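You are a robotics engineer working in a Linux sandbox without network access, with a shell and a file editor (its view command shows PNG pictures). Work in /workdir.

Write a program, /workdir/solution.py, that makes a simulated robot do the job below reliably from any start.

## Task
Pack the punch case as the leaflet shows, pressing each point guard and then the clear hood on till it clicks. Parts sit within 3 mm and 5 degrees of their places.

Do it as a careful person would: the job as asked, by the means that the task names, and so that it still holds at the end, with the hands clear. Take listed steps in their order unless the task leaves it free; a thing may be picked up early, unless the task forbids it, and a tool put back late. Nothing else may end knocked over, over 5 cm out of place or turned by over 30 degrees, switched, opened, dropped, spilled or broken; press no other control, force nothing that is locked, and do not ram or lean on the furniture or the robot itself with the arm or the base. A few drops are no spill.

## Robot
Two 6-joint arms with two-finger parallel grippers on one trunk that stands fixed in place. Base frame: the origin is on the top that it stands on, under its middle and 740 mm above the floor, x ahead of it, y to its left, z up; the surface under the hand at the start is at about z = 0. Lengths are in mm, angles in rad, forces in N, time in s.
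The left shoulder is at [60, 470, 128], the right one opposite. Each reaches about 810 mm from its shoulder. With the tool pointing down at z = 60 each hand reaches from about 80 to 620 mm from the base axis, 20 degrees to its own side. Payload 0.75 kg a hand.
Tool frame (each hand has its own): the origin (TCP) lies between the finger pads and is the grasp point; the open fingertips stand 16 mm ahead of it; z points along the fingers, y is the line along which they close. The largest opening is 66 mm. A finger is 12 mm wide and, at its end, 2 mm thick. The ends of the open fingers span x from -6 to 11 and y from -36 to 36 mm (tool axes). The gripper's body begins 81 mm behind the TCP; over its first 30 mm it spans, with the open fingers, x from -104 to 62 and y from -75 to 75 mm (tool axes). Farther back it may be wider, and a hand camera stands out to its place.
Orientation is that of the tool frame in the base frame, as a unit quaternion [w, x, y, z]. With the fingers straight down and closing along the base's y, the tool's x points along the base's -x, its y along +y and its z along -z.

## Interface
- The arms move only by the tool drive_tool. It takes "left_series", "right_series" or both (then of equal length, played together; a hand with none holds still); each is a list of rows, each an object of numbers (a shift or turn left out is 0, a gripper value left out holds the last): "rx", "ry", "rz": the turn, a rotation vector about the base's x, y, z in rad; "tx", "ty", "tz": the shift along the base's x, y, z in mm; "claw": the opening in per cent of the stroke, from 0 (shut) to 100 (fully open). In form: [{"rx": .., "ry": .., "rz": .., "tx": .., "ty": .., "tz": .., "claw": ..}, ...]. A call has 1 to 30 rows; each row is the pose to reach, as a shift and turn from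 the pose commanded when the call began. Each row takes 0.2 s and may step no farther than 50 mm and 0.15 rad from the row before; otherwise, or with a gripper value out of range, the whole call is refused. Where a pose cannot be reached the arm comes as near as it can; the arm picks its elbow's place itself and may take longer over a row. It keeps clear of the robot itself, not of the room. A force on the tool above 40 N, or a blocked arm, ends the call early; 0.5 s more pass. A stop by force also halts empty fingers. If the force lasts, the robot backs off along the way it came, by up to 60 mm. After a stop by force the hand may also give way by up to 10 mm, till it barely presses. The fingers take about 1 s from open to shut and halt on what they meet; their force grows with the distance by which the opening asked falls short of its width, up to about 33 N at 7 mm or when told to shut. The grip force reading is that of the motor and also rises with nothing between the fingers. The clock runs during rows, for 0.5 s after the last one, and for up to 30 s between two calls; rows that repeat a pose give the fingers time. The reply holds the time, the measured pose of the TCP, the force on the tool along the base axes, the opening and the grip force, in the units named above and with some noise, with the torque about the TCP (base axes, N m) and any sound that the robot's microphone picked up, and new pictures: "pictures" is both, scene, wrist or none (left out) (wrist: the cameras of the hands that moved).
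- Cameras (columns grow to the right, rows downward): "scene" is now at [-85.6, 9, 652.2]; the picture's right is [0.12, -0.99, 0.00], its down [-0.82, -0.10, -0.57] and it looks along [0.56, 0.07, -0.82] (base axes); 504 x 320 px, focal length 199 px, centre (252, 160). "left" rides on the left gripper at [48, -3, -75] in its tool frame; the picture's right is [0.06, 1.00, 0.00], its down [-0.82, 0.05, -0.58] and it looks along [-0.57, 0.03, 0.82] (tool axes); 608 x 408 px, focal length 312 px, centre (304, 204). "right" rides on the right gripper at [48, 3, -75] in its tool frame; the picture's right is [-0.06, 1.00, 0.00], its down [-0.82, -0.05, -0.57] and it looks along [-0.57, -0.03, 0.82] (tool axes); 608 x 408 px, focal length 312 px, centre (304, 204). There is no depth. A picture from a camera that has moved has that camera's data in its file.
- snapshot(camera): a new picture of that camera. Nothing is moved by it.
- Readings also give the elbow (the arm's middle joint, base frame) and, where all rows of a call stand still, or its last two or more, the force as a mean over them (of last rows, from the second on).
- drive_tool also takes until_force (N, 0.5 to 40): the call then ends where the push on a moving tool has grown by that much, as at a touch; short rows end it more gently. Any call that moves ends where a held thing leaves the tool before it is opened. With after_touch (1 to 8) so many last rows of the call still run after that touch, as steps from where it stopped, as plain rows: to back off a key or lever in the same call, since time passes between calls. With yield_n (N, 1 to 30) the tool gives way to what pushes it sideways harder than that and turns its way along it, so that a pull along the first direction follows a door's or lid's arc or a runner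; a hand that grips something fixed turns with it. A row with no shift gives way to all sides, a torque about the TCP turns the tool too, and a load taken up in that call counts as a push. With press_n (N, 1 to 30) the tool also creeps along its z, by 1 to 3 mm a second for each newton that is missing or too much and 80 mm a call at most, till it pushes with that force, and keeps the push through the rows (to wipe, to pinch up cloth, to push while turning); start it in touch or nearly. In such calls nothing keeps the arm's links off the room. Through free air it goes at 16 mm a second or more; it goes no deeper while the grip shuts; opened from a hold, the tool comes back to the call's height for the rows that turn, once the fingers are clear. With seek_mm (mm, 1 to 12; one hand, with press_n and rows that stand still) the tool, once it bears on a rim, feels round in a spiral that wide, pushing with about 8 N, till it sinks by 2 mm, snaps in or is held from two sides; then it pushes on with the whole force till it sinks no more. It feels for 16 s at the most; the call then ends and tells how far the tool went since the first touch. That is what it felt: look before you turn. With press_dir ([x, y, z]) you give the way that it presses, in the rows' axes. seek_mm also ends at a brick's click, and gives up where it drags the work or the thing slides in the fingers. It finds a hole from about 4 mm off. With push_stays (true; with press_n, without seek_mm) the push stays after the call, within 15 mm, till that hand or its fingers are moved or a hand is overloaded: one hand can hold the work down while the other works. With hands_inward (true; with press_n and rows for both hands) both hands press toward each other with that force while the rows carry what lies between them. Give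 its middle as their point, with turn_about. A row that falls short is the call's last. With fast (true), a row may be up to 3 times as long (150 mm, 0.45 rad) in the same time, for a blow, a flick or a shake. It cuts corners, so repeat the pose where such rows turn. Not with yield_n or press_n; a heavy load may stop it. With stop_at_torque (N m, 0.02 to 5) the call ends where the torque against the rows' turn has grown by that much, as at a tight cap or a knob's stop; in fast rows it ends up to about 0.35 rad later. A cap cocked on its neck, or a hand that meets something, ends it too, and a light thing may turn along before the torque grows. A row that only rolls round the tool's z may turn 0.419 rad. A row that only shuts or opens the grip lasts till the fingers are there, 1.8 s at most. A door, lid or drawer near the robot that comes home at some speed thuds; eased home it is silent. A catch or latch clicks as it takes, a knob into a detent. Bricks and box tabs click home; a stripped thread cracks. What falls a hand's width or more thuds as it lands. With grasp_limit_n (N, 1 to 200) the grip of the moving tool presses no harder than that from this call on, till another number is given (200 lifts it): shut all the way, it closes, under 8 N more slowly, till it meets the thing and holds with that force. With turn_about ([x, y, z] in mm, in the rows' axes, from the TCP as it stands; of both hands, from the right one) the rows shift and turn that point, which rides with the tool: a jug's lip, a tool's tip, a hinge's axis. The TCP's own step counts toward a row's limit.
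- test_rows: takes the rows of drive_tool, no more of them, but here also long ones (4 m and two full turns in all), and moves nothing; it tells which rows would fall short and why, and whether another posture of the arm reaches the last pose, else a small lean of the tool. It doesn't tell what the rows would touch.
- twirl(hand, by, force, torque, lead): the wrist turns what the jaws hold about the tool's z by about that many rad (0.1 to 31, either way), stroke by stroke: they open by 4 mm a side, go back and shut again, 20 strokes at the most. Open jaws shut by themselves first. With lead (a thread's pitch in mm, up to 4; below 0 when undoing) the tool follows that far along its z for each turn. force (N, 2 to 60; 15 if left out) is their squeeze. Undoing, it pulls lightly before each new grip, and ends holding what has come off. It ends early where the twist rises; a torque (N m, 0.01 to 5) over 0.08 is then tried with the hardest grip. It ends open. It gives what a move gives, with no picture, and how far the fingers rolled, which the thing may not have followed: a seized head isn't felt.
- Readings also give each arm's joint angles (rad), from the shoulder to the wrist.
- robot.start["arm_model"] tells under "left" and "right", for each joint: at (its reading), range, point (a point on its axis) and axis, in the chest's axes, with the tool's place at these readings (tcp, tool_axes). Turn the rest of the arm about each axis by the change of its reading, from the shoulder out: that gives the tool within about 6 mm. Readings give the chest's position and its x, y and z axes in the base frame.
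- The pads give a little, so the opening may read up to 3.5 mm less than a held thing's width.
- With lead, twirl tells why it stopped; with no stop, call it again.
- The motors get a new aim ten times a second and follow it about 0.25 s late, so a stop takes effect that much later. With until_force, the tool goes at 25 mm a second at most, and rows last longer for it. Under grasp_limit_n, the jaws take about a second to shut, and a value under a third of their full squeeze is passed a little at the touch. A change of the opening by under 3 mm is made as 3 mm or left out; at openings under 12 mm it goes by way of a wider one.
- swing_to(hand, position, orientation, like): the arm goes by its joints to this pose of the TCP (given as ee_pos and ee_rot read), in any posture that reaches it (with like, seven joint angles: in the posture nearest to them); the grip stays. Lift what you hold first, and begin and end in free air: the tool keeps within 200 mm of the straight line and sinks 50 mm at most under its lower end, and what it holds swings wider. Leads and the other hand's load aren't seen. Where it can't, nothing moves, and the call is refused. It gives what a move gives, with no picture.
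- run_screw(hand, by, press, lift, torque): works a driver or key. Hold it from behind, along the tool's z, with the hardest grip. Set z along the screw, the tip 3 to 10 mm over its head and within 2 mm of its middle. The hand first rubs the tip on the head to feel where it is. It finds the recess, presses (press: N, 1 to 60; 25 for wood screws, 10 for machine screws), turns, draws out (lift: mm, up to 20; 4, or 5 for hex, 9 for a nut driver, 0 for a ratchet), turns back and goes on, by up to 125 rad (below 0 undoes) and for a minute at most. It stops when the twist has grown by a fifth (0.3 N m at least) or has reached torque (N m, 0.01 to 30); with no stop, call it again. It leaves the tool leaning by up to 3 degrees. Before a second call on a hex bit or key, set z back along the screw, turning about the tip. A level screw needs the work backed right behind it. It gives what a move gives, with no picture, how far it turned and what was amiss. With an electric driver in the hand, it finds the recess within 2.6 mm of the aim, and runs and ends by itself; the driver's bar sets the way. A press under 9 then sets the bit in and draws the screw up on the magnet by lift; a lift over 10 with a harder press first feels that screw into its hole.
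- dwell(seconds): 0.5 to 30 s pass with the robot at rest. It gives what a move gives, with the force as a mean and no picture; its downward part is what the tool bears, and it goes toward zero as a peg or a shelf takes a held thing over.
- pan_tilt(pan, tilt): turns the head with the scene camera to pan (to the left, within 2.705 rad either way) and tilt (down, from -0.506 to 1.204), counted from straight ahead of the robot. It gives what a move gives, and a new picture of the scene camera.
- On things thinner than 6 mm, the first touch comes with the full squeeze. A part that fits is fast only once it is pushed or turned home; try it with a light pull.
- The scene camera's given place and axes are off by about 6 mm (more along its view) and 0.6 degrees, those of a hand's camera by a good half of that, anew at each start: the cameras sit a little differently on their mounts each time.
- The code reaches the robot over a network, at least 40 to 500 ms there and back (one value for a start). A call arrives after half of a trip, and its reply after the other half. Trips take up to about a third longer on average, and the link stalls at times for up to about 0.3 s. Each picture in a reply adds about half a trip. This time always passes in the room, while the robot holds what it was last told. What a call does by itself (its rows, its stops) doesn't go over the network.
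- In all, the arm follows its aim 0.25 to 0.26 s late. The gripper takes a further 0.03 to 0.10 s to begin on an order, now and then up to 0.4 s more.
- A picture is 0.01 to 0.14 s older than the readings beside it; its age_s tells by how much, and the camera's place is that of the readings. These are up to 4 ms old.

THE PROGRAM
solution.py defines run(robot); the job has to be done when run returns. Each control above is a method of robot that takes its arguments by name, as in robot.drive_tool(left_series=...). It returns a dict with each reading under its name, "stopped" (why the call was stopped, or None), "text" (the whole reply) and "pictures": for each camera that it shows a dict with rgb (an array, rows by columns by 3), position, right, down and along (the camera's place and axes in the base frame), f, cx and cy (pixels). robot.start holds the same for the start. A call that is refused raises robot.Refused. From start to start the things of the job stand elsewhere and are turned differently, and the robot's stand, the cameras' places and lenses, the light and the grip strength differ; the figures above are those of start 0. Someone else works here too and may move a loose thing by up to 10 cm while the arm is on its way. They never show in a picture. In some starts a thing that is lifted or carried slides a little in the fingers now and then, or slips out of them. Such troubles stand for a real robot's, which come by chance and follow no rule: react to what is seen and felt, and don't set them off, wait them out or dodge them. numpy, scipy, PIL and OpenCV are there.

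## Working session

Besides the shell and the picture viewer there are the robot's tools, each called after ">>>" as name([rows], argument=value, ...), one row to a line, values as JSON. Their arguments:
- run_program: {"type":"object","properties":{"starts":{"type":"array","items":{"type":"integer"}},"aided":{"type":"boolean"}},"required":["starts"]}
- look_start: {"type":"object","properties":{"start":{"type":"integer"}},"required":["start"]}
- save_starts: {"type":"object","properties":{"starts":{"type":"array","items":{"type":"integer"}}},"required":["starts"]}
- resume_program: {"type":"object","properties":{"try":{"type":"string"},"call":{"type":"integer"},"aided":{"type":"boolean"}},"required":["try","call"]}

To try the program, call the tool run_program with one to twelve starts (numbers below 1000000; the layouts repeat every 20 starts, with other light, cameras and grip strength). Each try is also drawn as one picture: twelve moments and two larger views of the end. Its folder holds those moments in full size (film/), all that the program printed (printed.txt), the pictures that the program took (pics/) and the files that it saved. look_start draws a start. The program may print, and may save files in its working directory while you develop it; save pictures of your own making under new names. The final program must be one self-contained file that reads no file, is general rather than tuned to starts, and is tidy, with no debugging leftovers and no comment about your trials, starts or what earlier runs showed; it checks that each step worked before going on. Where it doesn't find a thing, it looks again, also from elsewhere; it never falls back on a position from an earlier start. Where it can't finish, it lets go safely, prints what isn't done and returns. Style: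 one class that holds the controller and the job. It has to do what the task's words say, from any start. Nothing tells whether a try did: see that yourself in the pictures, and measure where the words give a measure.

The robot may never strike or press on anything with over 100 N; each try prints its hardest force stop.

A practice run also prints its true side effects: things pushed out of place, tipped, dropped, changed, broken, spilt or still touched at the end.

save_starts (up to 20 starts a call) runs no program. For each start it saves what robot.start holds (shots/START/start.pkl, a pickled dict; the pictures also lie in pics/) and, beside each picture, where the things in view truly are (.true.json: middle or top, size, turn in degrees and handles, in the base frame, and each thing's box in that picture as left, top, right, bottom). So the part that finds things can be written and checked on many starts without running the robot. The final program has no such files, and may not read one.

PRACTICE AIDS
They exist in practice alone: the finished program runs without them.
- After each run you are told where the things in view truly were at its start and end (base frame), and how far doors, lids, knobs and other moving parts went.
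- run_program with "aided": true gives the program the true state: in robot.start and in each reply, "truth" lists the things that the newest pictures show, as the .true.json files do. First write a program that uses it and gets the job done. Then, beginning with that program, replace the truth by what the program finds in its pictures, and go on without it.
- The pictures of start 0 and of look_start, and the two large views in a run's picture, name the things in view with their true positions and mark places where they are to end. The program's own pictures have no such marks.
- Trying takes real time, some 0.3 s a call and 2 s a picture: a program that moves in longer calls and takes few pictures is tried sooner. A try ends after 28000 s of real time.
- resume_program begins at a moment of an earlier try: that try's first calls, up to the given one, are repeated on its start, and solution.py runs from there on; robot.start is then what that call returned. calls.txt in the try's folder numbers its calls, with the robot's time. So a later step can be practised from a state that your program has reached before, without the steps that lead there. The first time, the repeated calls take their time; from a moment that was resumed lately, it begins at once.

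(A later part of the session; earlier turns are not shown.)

>>> run_program(starts=[42,43,44,47,48,50,53,54,56,57,58,59])

```text
start 42: the program ran to its end; ended at 2205 s after 620 calls; force stops 0; side effects: none; picture: runs/033_start42/film.png
truly, at the start (base frame, mm): small order punch middle [264.0, 167.0, 48.0], turned -90.0 degrees; small order punch middle [316.0, 215.0, 48.0], turned -90.0 degrees; medium order punch middle [264.0, 263.0, 48.0], turned -90.0 degrees; medium order punch middle [316.0, 167.0, 48.0], turned -90.0 degrees; large order punch middle [406.0, 221.0, 47.0], turned 109.0 degrees; large order punch middle [375.0, 285.0, 47.0], turned -121.0 degrees; silica gel canister middle [429.0, -177.0, 36.0], turned 142.0 degrees; red point guard middle [252.0, -297.0, 7.0], turned -55.0 degrees; red point guard middle [195.0, -177.0, 19.0], turned -167.0 degrees; yellow point guard middle [207.0, 73.0, 20.0], turned -78.0 degrees; yellow point guard middle [357.0, -201.0, 20.0], turned 136.0 degrees; green point guard middle [362.0, -255.0, 24.0], turned -56.0 degrees; green point guard middle [344.0, -61.0, 24.0], turned -105.0 degrees; clear case hood middle [395.0, 10.0, 53.0], turned -90.0 degrees; case foot middle [290.0, 10.0, 27.0], turned -90.0 degrees; punch case board middle [310.0, 10.0, 11.0], turned -90.0 degrees
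truly, at the end (base frame, mm): small order punch middle [289.0, 98.0, 55.0], turned -70.0 degrees; small order punch middle [289.0, 69.0, 55.0], turned -78.0 degrees; medium order punch middle [290.0, 11.0, 55.0], turned -113.0 degrees; medium order punch middle [289.0, 40.0, 55.0], turned -99.0 degrees; large order punch middle [289.0, -48.0, 55.0], turned 60.0 degrees; large order punch middle [289.0, -18.0, 55.0], turned -161.0 degrees; silica gel canister middle [289.0, -77.0, 44.0], turned -176.0 degrees; red point guard middle [289.0, 69.0, 83.0], turned 35.0 degrees; red point guard middle [289.0, 98.0, 83.0], turned -147.0 degrees; yellow point guard middle [289.0, 40.0, 83.0], turned 77.0 degrees; yellow point guard middle [290.0, 11.0, 83.0], turned -80.0 degrees; green point guard middle [290.0, -18.0, 83.0], turned -27.0 degrees; green point guard middle [289.0, -48.0, 83.0], turned 25.0 degrees; clear case hood middle [289.0, 11.0, 60.0], turned -90.0 degrees; cloth middle [226.0, -670.0, 21.0], its own corners [[136.0, -755.0, 10.0], [136.0, -649.0, 7.0], [304.0, -665.0, 1.0], [238.0, -773.0, 6.0]], 23% lying open
the case is packed

start 43: the program ran to its end; ended at 2425 s after 706 calls; force stops 0; side effects: none; picture: runs/033_start43/film.png
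truly, at the start (base frame, mm): small order punch middle [264.0, 217.0, 48.0], turned -90.0 degrees; small order punch middle [316.0, 265.0, 48.0], turned -90.0 degrees; medium order punch middle [264.0, 313.0, 48.0], turned -90.0 degrees; medium order punch middle [316.0, 217.0, 48.0], turned -90.0 degrees; large order punch middle [375.0, 214.0, 47.0], turned -51.0 degrees; large order punch middle [358.0, 331.0, 47.0], turned 100.0 degrees; silica gel canister middle [463.0, -76.0, 20.0], turned 108.0 degrees; red point guard middle [235.0, -29.0, 19.0], turned -124.0 degrees; red point guard middle [212.0, 12.0, 19.0], turned -177.0 degrees; yellow point guard middle [208.0, -239.0, 8.0], turned 0.0 degrees; green point guard middle [412.0, -247.0, 10.0], turned 1.0 degrees; green point guard middle [431.0, -132.0, 24.0], turned 48.0 degrees; clear case hood middle [395.0, 60.0, 53.0], turned -90.0 degrees; case foot middle [290.0, 60.0, 27.0], turned -90.0 degrees; punch case board middle [310.0, 60.0, 11.0], turned -90.0 degrees; punch case leaflet middle [575.0, 60.0, 133.0], turned -90.0 degrees
truly, at the end (base frame, mm): small order punch middle [290.0, 148.0, 55.0], turned -117.0 degrees; small order punch middle [290.0, 118.0, 55.0], turned -79.0 degrees; medium order punch middle [290.0, 60.0, 55.0], turned -112.0 degrees; medium order punch middle [290.0, 90.0, 55.0], turned -112.0 degrees; large order punch middle [290.0, 31.0, 55.0], turned -42.0 degrees; large order punch middle [290.0, 3.0, 55.0], turned 48.0 degrees; silica gel canister middle [290.0, -26.0, 44.0], turned -116.0 degrees; red point guard middle [290.0, 118.0, 83.0], turned -49.0 degrees; red point guard middle [290.0, 148.0, 83.0], turned 50.0 degrees; yellow point guard middle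 [290.0, 90.0, 83.0], turned -78.0 degrees; yellow point guard middle [290.0, 60.0, 83.0], turned 128.0 degrees; green point guard middle [290.0, 3.0, 83.0], turned -166.0 degrees; green point guard middle [290.0, 31.0, 83.0], turned 110.0 degrees; clear case hood middle [290.0, 61.0, 60.0], turned -90.0 degrees; cloth middle [226.0, -620.0, 21.0], its own corners [[136.0, -705.0, 10.0], [136.0, -599.0, 7.0], [304.0, -615.0, 1.0], [238.0, -723.0, 6.0]], 23% lying open
the case is packed

start 44: the program ran to its end; ended at 2464 s after 649 calls; force stops 0; side effects: none; picture: runs/033_start44/film.png
truly, at the start (base frame, mm): small order punch middle [164.0, 167.0, 48.0], turned -90.0 degrees; small order punch middle [216.0, 215.0, 48.0], turned -90.0 degrees; medium order punch middle [164.0, 263.0, 48.0], turned -90.0 degrees; medium order punch middle [216.0, 167.0, 48.0], turned -90.0 degrees; large order punch middle [353.0, 141.0, 35.0], turned 158.0 degrees; large order punch middle [250.0, 269.0, 47.0], turned 111.0 degrees; silica gel canister middle [224.0, -188.0, 36.0], turned 58.0 degrees; red point guard middle [52.0, -116.0, 7.0], turned 93.0 degrees; red point guard middle [91.0, -45.0, 19.0], turned -10.0 degrees; yellow point guard middle [98.0, -200.0, 20.0], turned -108.0 degrees; yellow point guard middle [265.0, -155.0, 20.0], turned -12.0 degrees; green point guard middle [329.0, -227.0, 24.0], turned 81.0 degrees; green point guard middle [171.0, -203.0, 24.0], turned 95.0 degrees; clear case hood middle [295.0, 10.0, 53.0], turned -90.0 degrees; case foot middle [190.0, 10.0, 27.0], turned -90.0 degrees; punch case leaflet middle [475.0, 10.0, 133.0], turned -90.0 degrees
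truly, at the end (base frame, mm): small order punch middle [190.0, 68.0, 55.0], turned -89.0 degrees; medium order punch middle [190.0, 39.0, 55.0], turned -102.0 degrees; medium order punch middle [190.0, 10.0, 55.0], turned -113.0 degrees; large order punch middle [190.0, -19.0, 55.0], turned -157.0 degrees; silica gel canister middle [190.0, -77.0, 44.0], turned 81.0 degrees; red point guard middle [190.0, 68.0, 83.0], turned 117.0 degrees; red point guard middle [190.0, 97.0, 83.0], turned 71.0 degrees; yellow point guard middle [190.0, 39.0, 83.0], turned 68.0 degrees; yellow point guard middle [190.0, 10.0, 83.0], turned -92.0 degrees; green point guard middle [190.0, -19.0, 83.0], turned 129.0 degrees; green point guard middle [190.0, -48.0, 83.0], turned 115.0 degrees; clear case hood middle [190.0, 10.0, 60.0], turned -90.0 degrees; cloth middle [126.0, -670.0, 21.0], its own corners [[36.0, -755.0, 10.0], [36.0, -649.0, 7.0], [204.0, -665.0, 1.0], [138.0, -773.0, 6.0]], 23% lying open
the case is packed

start 47: the program ran to its end; ended at 2581 s after 734 calls; force stops 0; side effects: none; picture: runs/033_start47/film.png
truly, at the start (base frame, mm): small order punch middle [264.0, 167.0, 48.0], turned -90.0 degrees; small order punch middle [316.0, 215.0, 48.0], turned -90.0 degrees; medium order punch middle [264.0, 263.0, 48.0], turned -90.0 degrees; medium order punch middle [316.0, 167.0, 48.0], turned -90.0 degrees; large order punch middle [352.0, 213.0, 47.0], turned 127.0 degrees; large order punch middle [317.0, 346.0, 10.0], turned -179.0 degrees; silica gel canister middle [424.0, -63.0, 36.0], turned -109.0 degrees; yellow point guard middle [237.0, -183.0, 20.0], turned -150.0 degrees; yellow point guard middle [469.0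, -113.0, 8.0], turned 8.0 degrees; green point guard middle [300.0, -250.0, 24.0], turned -90.0 degrees; green point guard middle [355.0, -52.0, 24.0], turned 43.0 degrees; clear case hood middle [423.0, 128.0, 38.0], turned -98.0 degrees; case foot middle [290.0, 10.0, 27.0], turned -90.0 degrees; punch case board middle [310.0, 10.0, 11.0], turned -90.0 degrees; punch case leaflet middle [575.0, 10.0, 133.0], turned -90.0 degrees
truly, at the end (base frame, mm): small order punch middle [289.0, 98.0, 55.0], turned -117.0 degrees; small order punch middle [290.0, 69.0, 55.0], turned -128.0 degrees; medium order punch middle [290.0, 11.0, 55.0], turned -112.0 degrees; medium order punch middle [289.0, 40.0, 55.0], turned -98.0 degrees; large order punch middle [290.0, -18.0, 55.0], turned 97.0 degrees; large order punch middle [289.0, -47.0, 55.0], turned -50.0 degrees; silica gel canister middle [290.0, -76.0, 44.0], turned -74.0 degrees; red point guard middle [290.0, 69.0, 83.0], turned 175.0 degrees; red point guard middle [289.0, 98.0, 83.0], turned -159.0 degrees; yellow point guard middle [289.0, 40.0, 83.0], turned -67.0 degrees; yellow point guard middle [290.0, 11.0, 83.0], turned 133.0 degrees; green point guard middle [290.0, -18.0, 83.0], turned -98.0 degrees; green point guard middle [289.0, -47.0, 83.0], turned 92.0 degrees; clear case hood middle [290.0, 11.0, 60.0], turned -90.0 degrees; cloth middle [226.0, -670.0, 21.0], its own corners [[136.0, -755.0, 10.0], [136.0, -649.0, 7.0], [304.0, -665.0, 1.0], [238.0, -773.0, 6.0]], 23% lying open
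the case is packed

start 48: the program ran to its end; ended at 2251 s after 644 calls; force stops 0; side effects: none; picture: runs/033_start48/film.png
truly, at the start (base frame, mm): small order punch middle [264.0, 167.0, 48.0], turned -90.0 degrees; small order punch middle [316.0, 215.0, 48.0], turned -90.0 degrees; medium order punch middle [264.0, 263.0, 48.0], turned -90.0 degrees; medium order punch middle [316.0, 167.0, 48.0], turned -90.0 degrees; large order punch middle [377.0, 197.0, 47.0], turned 74.0 degrees; large order punch middle [269.0, 341.0, 10.0], turned -178.0 degrees; silica gel canister middle [436.0, 143.0, 36.0], turned -97.0 degrees; red point guard middle [162.0, -143.0, 7.0], turned 44.0 degrees; red point guard middle [188.0, -28.0, 19.0], turned 119.0 degrees; yellow point guard middle [221.0, 17.0, 20.0], turned -145.0 degrees; yellow point guard middle [346.0, -49.0, 20.0], turned -109.0 degrees; green point guard middle [383.0, -233.0, 24.0], turned 77.0 degrees; green point guard middle [293.0, -207.0, 24.0], turned 105.0 degrees; clear case hood middle [395.0, 10.0, 53.0], turned -90.0 degrees; case foot middle [290.0, 10.0, 27.0], turned -90.0 degrees; punch case board middle [310.0, 10.0, 11.0], turned -90.0 degrees
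truly, at the end (base frame, mm): small order punch middle [290.0, 69.0, 55.0], turned -71.0 degrees; small order punch middle [290.0, 97.0, 55.0], turned -79.0 degrees; medium order punch middle [290.0, 10.0, 55.0], turned -99.0 degrees; medium order punch middle [290.0, 40.0, 55.0], turned -97.0 degrees; large order punch middle [290.0, -19.0, 55.0], turned 44.0 degrees; silica gel canister middle [290.0, -77.0, 44.0], turned -114.0 degrees; red point guard middle [290.0, 69.0, 83.0], turned -94.0 degrees; red point guard middle [290.0, 97.0, 83.0], turned 145.0 degrees; yellow point guard middle [290.0, 40.0, 83.0], turned 90.0 degrees; yellow point guard middle [290.0, 10.0, 83.0], turned -125.0 degrees; green point guard middle [290.0, -19.0, 83.0], turned 106.0 degrees; green point guard middle [290.0, -48.0, 83.0], turned 126.0 degrees; clear case hood middle [290.0, 10.0, 60.0], turned -90.0 degrees; cloth middle [226.0, -670.0, 21.0], its own corners [[136.0, -755.0, 10.0], [136.0, -649.0, 7.0], [304.0, -665.0, 1.0], [238.0, -773.0, 6.0]], 23% lying open
the case is packed

start 50: the program ran to its end; ended at 2298 s after 665 calls; force stops 0; side effects: none; picture: runs/033_start50/film.png
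truly, at the start (base frame, mm): small order punch middle [264.0, 117.0, 48.0], turned -90.0 degrees; small order punch middle [316.0, 165.0, 48.0], turned -90.0 degrees; medium order punch middle [264.0, 213.0, 48.0], turned -90.0 degrees; medium order punch middle [316.0, 117.0, 48.0], turned -90.0 degrees; large order punch middle [397.0, 149.0, 47.0], turned -34.0 degrees; large order punch middle [250.0, 293.0, 10.0], turned -1.0 degrees; silica gel canister middle [427.0, -254.0, 36.0], turned 70.0 degrees; red point guard middle [195.0, 114.0, 19.0], turned 150.0 degrees; red point guard middle [215.0, -212.0, 19.0], turned 97.0 degrees; yellow point guard middle [159.0, -226.0, 8.0], turned -109.0 degrees; yellow point guard middle [346.0, -54.0, 20.0], turned 142.0 degrees; green point guard middle [322.0, -302.0, 24.0], turned -11.0 degrees; green point guard middle [439.0, -180.0, 24.0], turned -74.0 degrees; clear case hood middle [395.0, -40.0, 53.0], turned -90.0 degrees; case foot middle [290.0, -40.0, 27.0], turned -90.0 degrees; punch case board middle [310.0, -40.0, 11.0], turned -90.0 degrees
truly, at the end (base frame, mm): small order punch middle [290.0, 47.0, 55.0], turned -71.0 degrees; small order punch middle [289.0, 17.0, 55.0], turned -78.0 degrees; medium order punch middle [290.0, -40.0, 55.0], turned -108.0 degrees; medium order punch middle [290.0, -11.0, 55.0], turned -108.0 degrees; large order punch middle [289.0, -70.0, 55.0], turned -93.0 degrees; large order punch middle [289.0, -99.0, 55.0], turned -132.0 degrees; silica gel canister middle [290.0, -127.0, 44.0], turned 113.0 degrees; red point guard middle [290.0, 47.0, 83.0], turned 127.0 degrees; red point guard middle [289.0, 17.0, 83.0], turned 168.0 degrees; yellow point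 guard middle [290.0, -11.0, 83.0], turned -69.0 degrees; yellow point guard middle [290.0, -40.0, 83.0], turned -78.0 degrees; green point guard middle [289.0, -70.0, 83.0], turned 31.0 degrees; green point guard middle [289.0, -99.0, 83.0], turned -44.0 degrees; clear case hood middle [290.0, -40.0, 60.0], turned -90.0 degrees; cloth middle [226.0, -720.0, 21.0], its own corners [[136.0, -805.0, 10.0], [136.0, -699.0, 7.0], [304.0, -715.0, 1.0], [238.0, -823.0, 6.0]], 23% lying open
the case is packed

start 53: the program ran to its end; ended at 2398 s after 700 calls; force stops 0; side effects: none; picture: runs/033_start53/film.png
truly, at the start (base frame, mm): small order punch middle [164.0, 167.0, 48.0], turned -90.0 degrees; small order punch middle [216.0, 215.0, 48.0], turned -90.0 degrees; medium order punch middle [164.0, 263.0, 48.0], turned -90.0 degrees; medium order punch middle [216.0, 167.0, 48.0], turned -90.0 degrees; large order punch middle [269.0, 210.0, 47.0], turned 3.0 degrees; large order punch middle [243.0, 311.0, 35.0], turned -71.0 degrees; silica gel canister middle [180.0, -132.0, 36.0], turned 157.0 degrees; red point guard middle [60.0, 109.0, 7.0], turned -116.0 degrees; red point guard middle [100.0, -115.0, 19.0], turned 115.0 degrees; yellow point guard middle [121.0, -85.0, 20.0], turned 169.0 degrees; yellow point guard middle [258.0, -164.0, 20.0], turned -166.0 degrees; green point guard middle [254.0, -256.0, 24.0], turned -82.0 degrees; green point guard middle [353.0, -103.0, 12.0], turned 94.0 degrees; clear case hood middle [295.0, 10.0, 53.0], turned -90.0 degrees; punch case leaflet middle [476.0, 13.0, 133.0], turned -90.0 degrees; case foot middle [190.0, 10.0, 27.0], turned -90.0 degrees
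truly, at the end (base frame, mm): small order punch middle [190.0, 68.0, 55.0], turned -71.0 degrees; medium order punch middle [190.0, 10.0, 55.0], turned -100.0 degrees; medium order punch middle [190.0, 39.0, 55.0], turned -101.0 degrees; large order punch middle [190.0, -48.0, 55.0], turned -25.0 degrees; large order punch middle [190.0, -19.0, 55.0], turned -102.0 degrees; silica gel canister middle [190.0, -76.0, 44.0], turned 167.0 degrees; red point guard middle [190.0, 68.0, 83.0], turned 103.0 degrees; red point guard middle [190.0, 98.0, 83.0], turned 147.0 degrees; yellow point guard middle [190.0, 10.0, 83.0], turned -68.0 degrees; yellow point guard middle [190.0, 39.0, 83.0], turned -89.0 degrees; green point guard middle [190.0, -19.0, 83.0], turned -53.0 degrees; green point guard middle [190.0, -48.0, 83.0], turned -8.0 degrees; clear case hood middle [190.0, 10.0, 60.0], turned -90.0 degrees; cloth middle [126.0, -670.0, 21.0], its own corners [[36.0, -755.0, 10.0], [36.0, -649.0, 7.0], [204.0, -665.0, 1.0], [138.0, -773.0, 6.0]], 23% lying open
the case is packed

start 54: the program ran to its end; ended at 2477 s after 655 calls; force stops 0; side effects: none; picture: runs/033_start54/film.png
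truly, at the start (base frame, mm): small order punch middle [264.0, 167.0, 48.0], turned -90.0 degrees; small order punch middle [316.0, 215.0, 48.0], turned -90.0 degrees; medium order punch middle [264.0, 263.0, 48.0], turned -90.0 degrees; medium order punch middle [316.0, 167.0, 48.0], turned -90.0 degrees; large order punch middle [382.0, 164.0, 47.0], turned -118.0 degrees; large order punch middle [365.0, 342.0, 10.0], turned 2.0 degrees; silica gel canister middle [281.0, -136.0, 36.0], turned 113.0 degrees; red point guard middle [153.0, -253.0, 7.0], turned -179.0 degrees; red point guard middle [216.0, -48.0, 19.0], turned -164.0 degrees; yellow point guard middle [193.0, -93.0, 20.0], turned -140.0 degrees; yellow point guard middle [433.0, -195.0, 20.0], turned 134.0 degrees; green point guard middle [249.0, -248.0, 24.0], turned 89.0 degrees; green point guard middle [328.0, -184.0, 24.0], turned -118.0 degrees; clear case hood middle [395.0, -46.0, 38.0], turned -99.0 degrees; case foot middle [290.0, 10.0, 27.0], turned -90.0 degrees; punch case board middle [310.0, 10.0, 11.0], turned -90.0 degrees
truly, at the end (base frame, mm): small order punch middle [290.0, 97.0, 55.0], turned -71.0 degrees; small order punch middle [290.0, 68.0, 55.0], turned -78.0 degrees; medium order punch middle [290.0, 10.0, 55.0], turned -119.0 degrees; medium order punch middle [289.0, 39.0, 55.0], turned -99.0 degrees; large order punch middle [290.0, -19.0, 55.0], turned -138.0 degrees; silica gel canister middle [289.0, -77.0, 44.0], turned 139.0 degrees; red point guard middle [290.0, 68.0, 83.0], turned -82.0 degrees; red point guard middle [290.0, 97.0, 83.0], turned 7.0 degrees; yellow point guard middle [290.0, 10.0, 83.0], turned -101.0 degrees; yellow point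 guard middle [289.0, 39.0, 83.0], turned -85.0 degrees; green point guard middle [290.0, -19.0, 83.0], turned 119.0 degrees; green point guard middle [290.0, -48.0, 83.0], turned -97.0 degrees; clear case hood middle [290.0, 10.0, 60.0], turned -90.0 degrees; cloth middle [226.0, -670.0, 21.0], its own corners [[136.0, -755.0, 10.0], [136.0, -649.0, 7.0], [304.0, -665.0, 1.0], [238.0, -773.0, 6.0]], 23% lying open
the case is packed

start 56: the program ran to its end; ended at 2803 s after 839 calls; force stops 0; side effects: none; picture: runs/033_start56/film.png
truly, at the start (base frame, mm): small order punch middle [264.0, 117.0, 48.0], turned -90.0 degrees; small order punch middle [316.0, 165.0, 48.0], turned -90.0 degrees; medium order punch middle [264.0, 213.0, 48.0], turned -90.0 degrees; medium order punch middle [316.0, 117.0, 48.0], turned -90.0 degrees; large order punch middle [403.0, 106.0, 47.0], turned -119.0 degrees; large order punch middle [302.0, 244.0, 47.0], turned -100.0 degrees; silica gel canister middle [303.0, -207.0, 36.0], turned -80.0 degrees; red point guard middle [147.0, -103.0, 7.0], turned 71.0 degrees; yellow point guard middle [164.0, 15.0, 8.0], turned 150.0 degrees; yellow point guard middle [352.0, -250.0, 20.0], turned -112.0 degrees; green point guard middle [330.0, -302.0, 24.0], turned 146.0 degrees; green point guard middle [263.0, -205.0, 24.0], turned 57.0 degrees; clear case hood middle [395.0, -40.0, 53.0], turned -90.0 degrees; case foot middle [290.0, -40.0, 27.0], turned -90.0 degrees; punch case board middle [310.0, -40.0, 11.0], turned -90.0 degrees; punch case leaflet middle [563.0, -100.0, 133.0], turned -89.0 degrees
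truly, at the end (base frame, mm): small order punch middle [290.0, 17.0, 55.0], turned -123.0 degrees; small order punch middle [290.0, 47.0, 55.0], turned -110.0 degrees; medium order punch middle [290.0, -41.0, 55.0], turned -149.0 degrees; medium order punch middle [290.0, -11.0, 55.0], turned -102.0 degrees; large order punch middle [290.0, -70.0, 55.0], turned 119.0 degrees; silica gel canister middle [289.0, -127.0, 44.0], turned -44.0 degrees; red point guard middle [290.0, 17.0, 83.0], turned 88.0 degrees; red point guard middle [290.0, 47.0, 83.0], turned 166.0 degrees; yellow point guard middle [290.0, -41.0, 83.0], turned 100.0 degrees; yellow point guard middle [290.0, -11.0, 83.0], turned -178.0 degrees; green point guard middle [290.0, -70.0, 83.0], turned -174.0 degrees; green point guard middle [290.0, -99.0, 83.0], turned 124.0 degrees; clear case hood middle [290.0, -40.0, 60.0], turned -90.0 degrees; cloth middle [226.0, -720.0, 21.0], its own corners [[136.0, -805.0, 10.0], [136.0, -699.0, 7.0], [304.0, -715.0, 1.0], [238.0, -823.0, 6.0]], 23% lying open
setback: the hand is held off its place
setback: the hand is held off its place
the case is packed

start 57: the program ran to its end; ended at 2321 s after 687 calls; force stops 0; side effects: none; picture: runs/033_start57/film.png
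truly, at the start (base frame, mm): small order punch middle [264.0, 117.0, 48.0], turned -90.0 degrees; small order punch middle [316.0, 165.0, 48.0], turned -90.0 degrees; medium order punch middle [264.0, 213.0, 48.0], turned -90.0 degrees; medium order punch middle [316.0, 117.0, 48.0], turned -90.0 degrees; large order punch middle [264.0, 165.0, 48.0], turned -90.0 degrees; large order punch middle [384.0, 235.0, 47.0], turned 93.0 degrees; silica gel canister middle [407.0, -246.0, 36.0], turned -176.0 degrees; red point guard middle [195.0, -65.0, 19.0], turned -87.0 degrees; yellow point guard middle [182.0, -185.0, 20.0], turned -150.0 degrees; yellow point guard middle [332.0, -250.0, 20.0], turned -105.0 degrees; green point guard middle [348.0, -317.0, 24.0], turned -88.0 degrees; green point guard middle [452.0, -191.0, 12.0], turned 161.0 degrees; clear case hood middle [414.0, 36.0, 38.0], turned 94.0 degrees; case foot middle [290.0, -40.0, 27.0], turned -90.0 degrees; punch case board middle [310.0, -40.0, 11.0], turned -90.0 degrees; punch case leaflet middle [575.0, -40.0, 133.0], turned -90.0 degrees
truly, at the end (base frame, mm): small order punch middle [290.0, 17.0, 55.0], turned -71.0 degrees; small order punch middle [290.0, 47.0, 55.0], turned -59.0 degrees; medium order punch middle [290.0, -41.0, 55.0], turned -35.0 degrees; medium order punch middle [290.0, -11.0, 55.0], turned -108.0 degrees; large order punch middle [290.0, -70.0, 55.0], turned -150.0 degrees; silica gel canister middle [290.0, -128.0, 44.0], turned -125.0 degrees; red point guard middle [290.0, 17.0, 83.0], turned -174.0 degrees; red point guard middle [290.0, 47.0, 83.0], turned -168.0 degrees; yellow point guard middle [290.0, -41.0, 83.0], turned -93.0 degrees;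 yellow point guard middle [290.0, -11.0, 83.0], turned -100.0 degrees; green point guard middle [290.0, -70.0, 83.0], turned -47.0 degrees; green point guard middle [290.0, -99.0, 83.0], turned -134.0 degrees; clear case hood middle [290.0, -41.0, 60.0], turned 90.0 degrees; cloth middle [226.0, -720.0, 21.0], its own corners [[136.0, -805.0, 10.0], [136.0, -699.0, 7.0], [304.0, -715.0, 1.0], [238.0, -823.0, 6.0]], 23% lying open
setback: the hand is held off its place
the case is packed

start 58: the program ran to its end; ended at 2240 s after 652 calls; force stops 0; side effects: none; picture: runs/033_start58/film.png
truly, at the start (base frame, mm): small order punch middle [264.0, 167.0, 48.0], turned -90.0 degrees; small order punch middle [316.0, 215.0, 48.0], turned -90.0 degrees; medium order punch middle [264.0, 263.0, 48.0], turned -90.0 degrees; medium order punch middle [316.0, 167.0, 48.0], turned -90.0 degrees; large order punch middle [264.0, 215.0, 48.0], turned -90.0 degrees; large order punch middle [366.0, 342.0, 10.0], turned 179.0 degrees; silica gel canister middle [401.0, -205.0, 36.0], turned -63.0 degrees; red point guard middle [201.0, 146.0, 19.0], turned 124.0 degrees; red point guard middle [207.0, -193.0, 19.0], turned 148.0 degrees; yellow point guard middle [198.0, -44.0, 20.0], turned 130.0 degrees; green point guard middle [389.0, -246.0, 24.0], turned 110.0 degrees; green point guard middle [321.0, -198.0, 24.0], turned -127.0 degrees; clear case hood middle [395.0, 10.0, 53.0], turned -90.0 degrees; case foot middle [290.0, 10.0, 27.0], turned -90.0 degrees; punch case board middle [310.0, 10.0, 11.0], turned -90.0 degrees; punch case leaflet middle [575.0, 10.0, 133.0], turned -90.0 degrees
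truly, at the end (base frame, mm): small order punch middle [289.0, 98.0, 55.0], turned -70.0 degrees; small order punch middle [289.0, 68.0, 55.0], turned -60.0 degrees; medium order punch middle [289.0, 10.0, 55.0], turned -107.0 degrees; medium order punch middle [289.0, 40.0, 55.0], turned -99.0 degrees; silica gel canister middle [289.0, -77.0, 44.0], turned -25.0 degrees; red point guard middle [289.0, 68.0, 83.0], turned 103.0 degrees; red point guard middle [289.0, 98.0, 83.0], turned -80.0 degrees; yellow point guard middle [289.0, 40.0, 83.0], turned -168.0 degrees; yellow point guard middle [289.0, 10.0, 83.0], turned 76.0 degrees; green point guard middle [290.0, -18.0, 83.0], turned 126.0 degrees; green point guard middle [290.0, -48.0, 83.0], turned -112.0 degrees; clear case hood middle [289.0, 10.0, 60.0], turned 90.0 degrees; cloth middle [226.0, -670.0, 21.0], its own corners [[136.0, -755.0, 10.0], [136.0, -649.0, 7.0], [304.0, -665.0, 1.0], [238.0, -773.0, 6.0]], 23% lying open
the case is packed

start 59: the program ran to its end; ended at 2820 s after 750 calls; force stops 0; side effects: none; picture: runs/033_start59/film.png
truly, at the start (base frame, mm): small order punch middle [314.0, 117.0, 48.0], turned -90.0 degrees; small order punch middle [366.0, 165.0, 48.0], turned -90.0 degrees; medium order punch middle [314.0, 213.0, 48.0], turned -90.0 degrees; medium order punch middle [366.0, 117.0, 48.0], turned -90.0 degrees; large order punch middle [465.0, 172.0, 47.0], turned -42.0 degrees; large order punch middle [417.0, 239.0, 47.0], turned 129.0 degrees; silica gel canister middle [429.0, -164.0, 36.0], turned 131.0 degrees; red point guard middle [269.0, 113.0, 19.0], turned 60.0 degrees; red point guard middle [285.0, -45.0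, 19.0], turned 30.0 degrees; yellow point guard middle [197.0, -309.0, 8.0], turned 15.0 degrees; yellow point guard middle [394.0, -105.0, 20.0], turned 37.0 degrees; green point guard middle [479.0, -283.0, 24.0], turned -48.0 degrees; green point guard middle [384.0, -178.0, 24.0], turned -5.0 degrees; clear case hood middle [476.0, 2.0, 38.0], turned -91.0 degrees; case foot middle [340.0, -40.0, 27.0], turned -90.0 degrees; punch case board middle [360.0, -40.0, 11.0], turned -90.0 degrees
truly, at the end (base frame, mm): small order punch middle [340.0, 17.0, 55.0], turned -123.0 degrees; medium order punch middle [339.0, -12.0, 55.0], turned -123.0 degrees; medium order punch middle [340.0, -40.0, 55.0], turned -99.0 degrees; large order punch middle [339.0, -70.0, 55.0], turned -83.0 degrees; silica gel canister middle [340.0, -127.0, 44.0], turned 177.0 degrees; red point guard middle [340.0, 46.0, 83.0], turned 140.0 degrees; red point guard middle [340.0, 17.0, 83.0], turned 76.0 degrees; yellow point guard middle [339.0, -12.0, 83.0], turned 175.0 degrees; yellow point guard middle [340.0, -40.0, 83.0], turned -79.0 degrees; green point guard middle [339.0, -70.0, 83.0], turned -9.0 degrees; green point guard middle [339.0, -99.0, 83.0], turned 36.0 degrees; clear case hood middle [340.0, -41.0, 60.0], turned -90.0 degrees; cloth middle [276.0, -720.0, 21.0], its own corners [[186.0, -805.0, 10.0], [186.0, -699.0, 7.0], [354.0, -715.0, 1.0], [288.0, -823.0, 6.0]], 23% lying open
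the case is packed
```

```bash
cd /workdir; ls; cat build.sh; grep -H SETBACK runs/033_start*/trace.txt; wc -l src/*.py
```

```text
__pycache__
build.sh
dev
pics
runs
shots
solution.py
src
src_030
start0
tr.sh
truth.txt
v
#!/bin/bash
# build.sh [experiment]: with an experiment, the development harness is added
cd /workdir
if [ -n "$1" ]; then cat src/[a-y]_*.py dev/harness.py dev/$1.py > solution.py; else cat src/*.py > solution.py; fi
python3 -m py_compile solution.py && wc -l solution.py
runs/033_start56/trace.txt:73 SETBACK setback: the hand is held off its place ['advance', 'fill', 'fetch', 'insert', 'settle']
runs/033_start56/trace.txt:321 SETBACK setback: the hand is held off its place ['advance', 'fill', 'fetch', 'insert', 'settle']
runs/033_start57/trace.txt:138 SETBACK setback: the hand is held off its place ['advance', 'fill', 'fetch', 'insert', 'settle']
    17 src/a_head.py
   245 src/b_geom.py
   280 src/c_view.py
   141 src/d_room.py
    33 src/e_colour.py
   274 src/f_things.py
   254 src/g_find.py
   121 src/h_grasp.py
   252 src/m_motion.py
   113 src/n_look.py
    96 src/o_stock.py
   298 src/p_hands.py
   134 src/r_hood.py
   146 src/t_job.py
     4 src/z_run.py
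  2408 total
```

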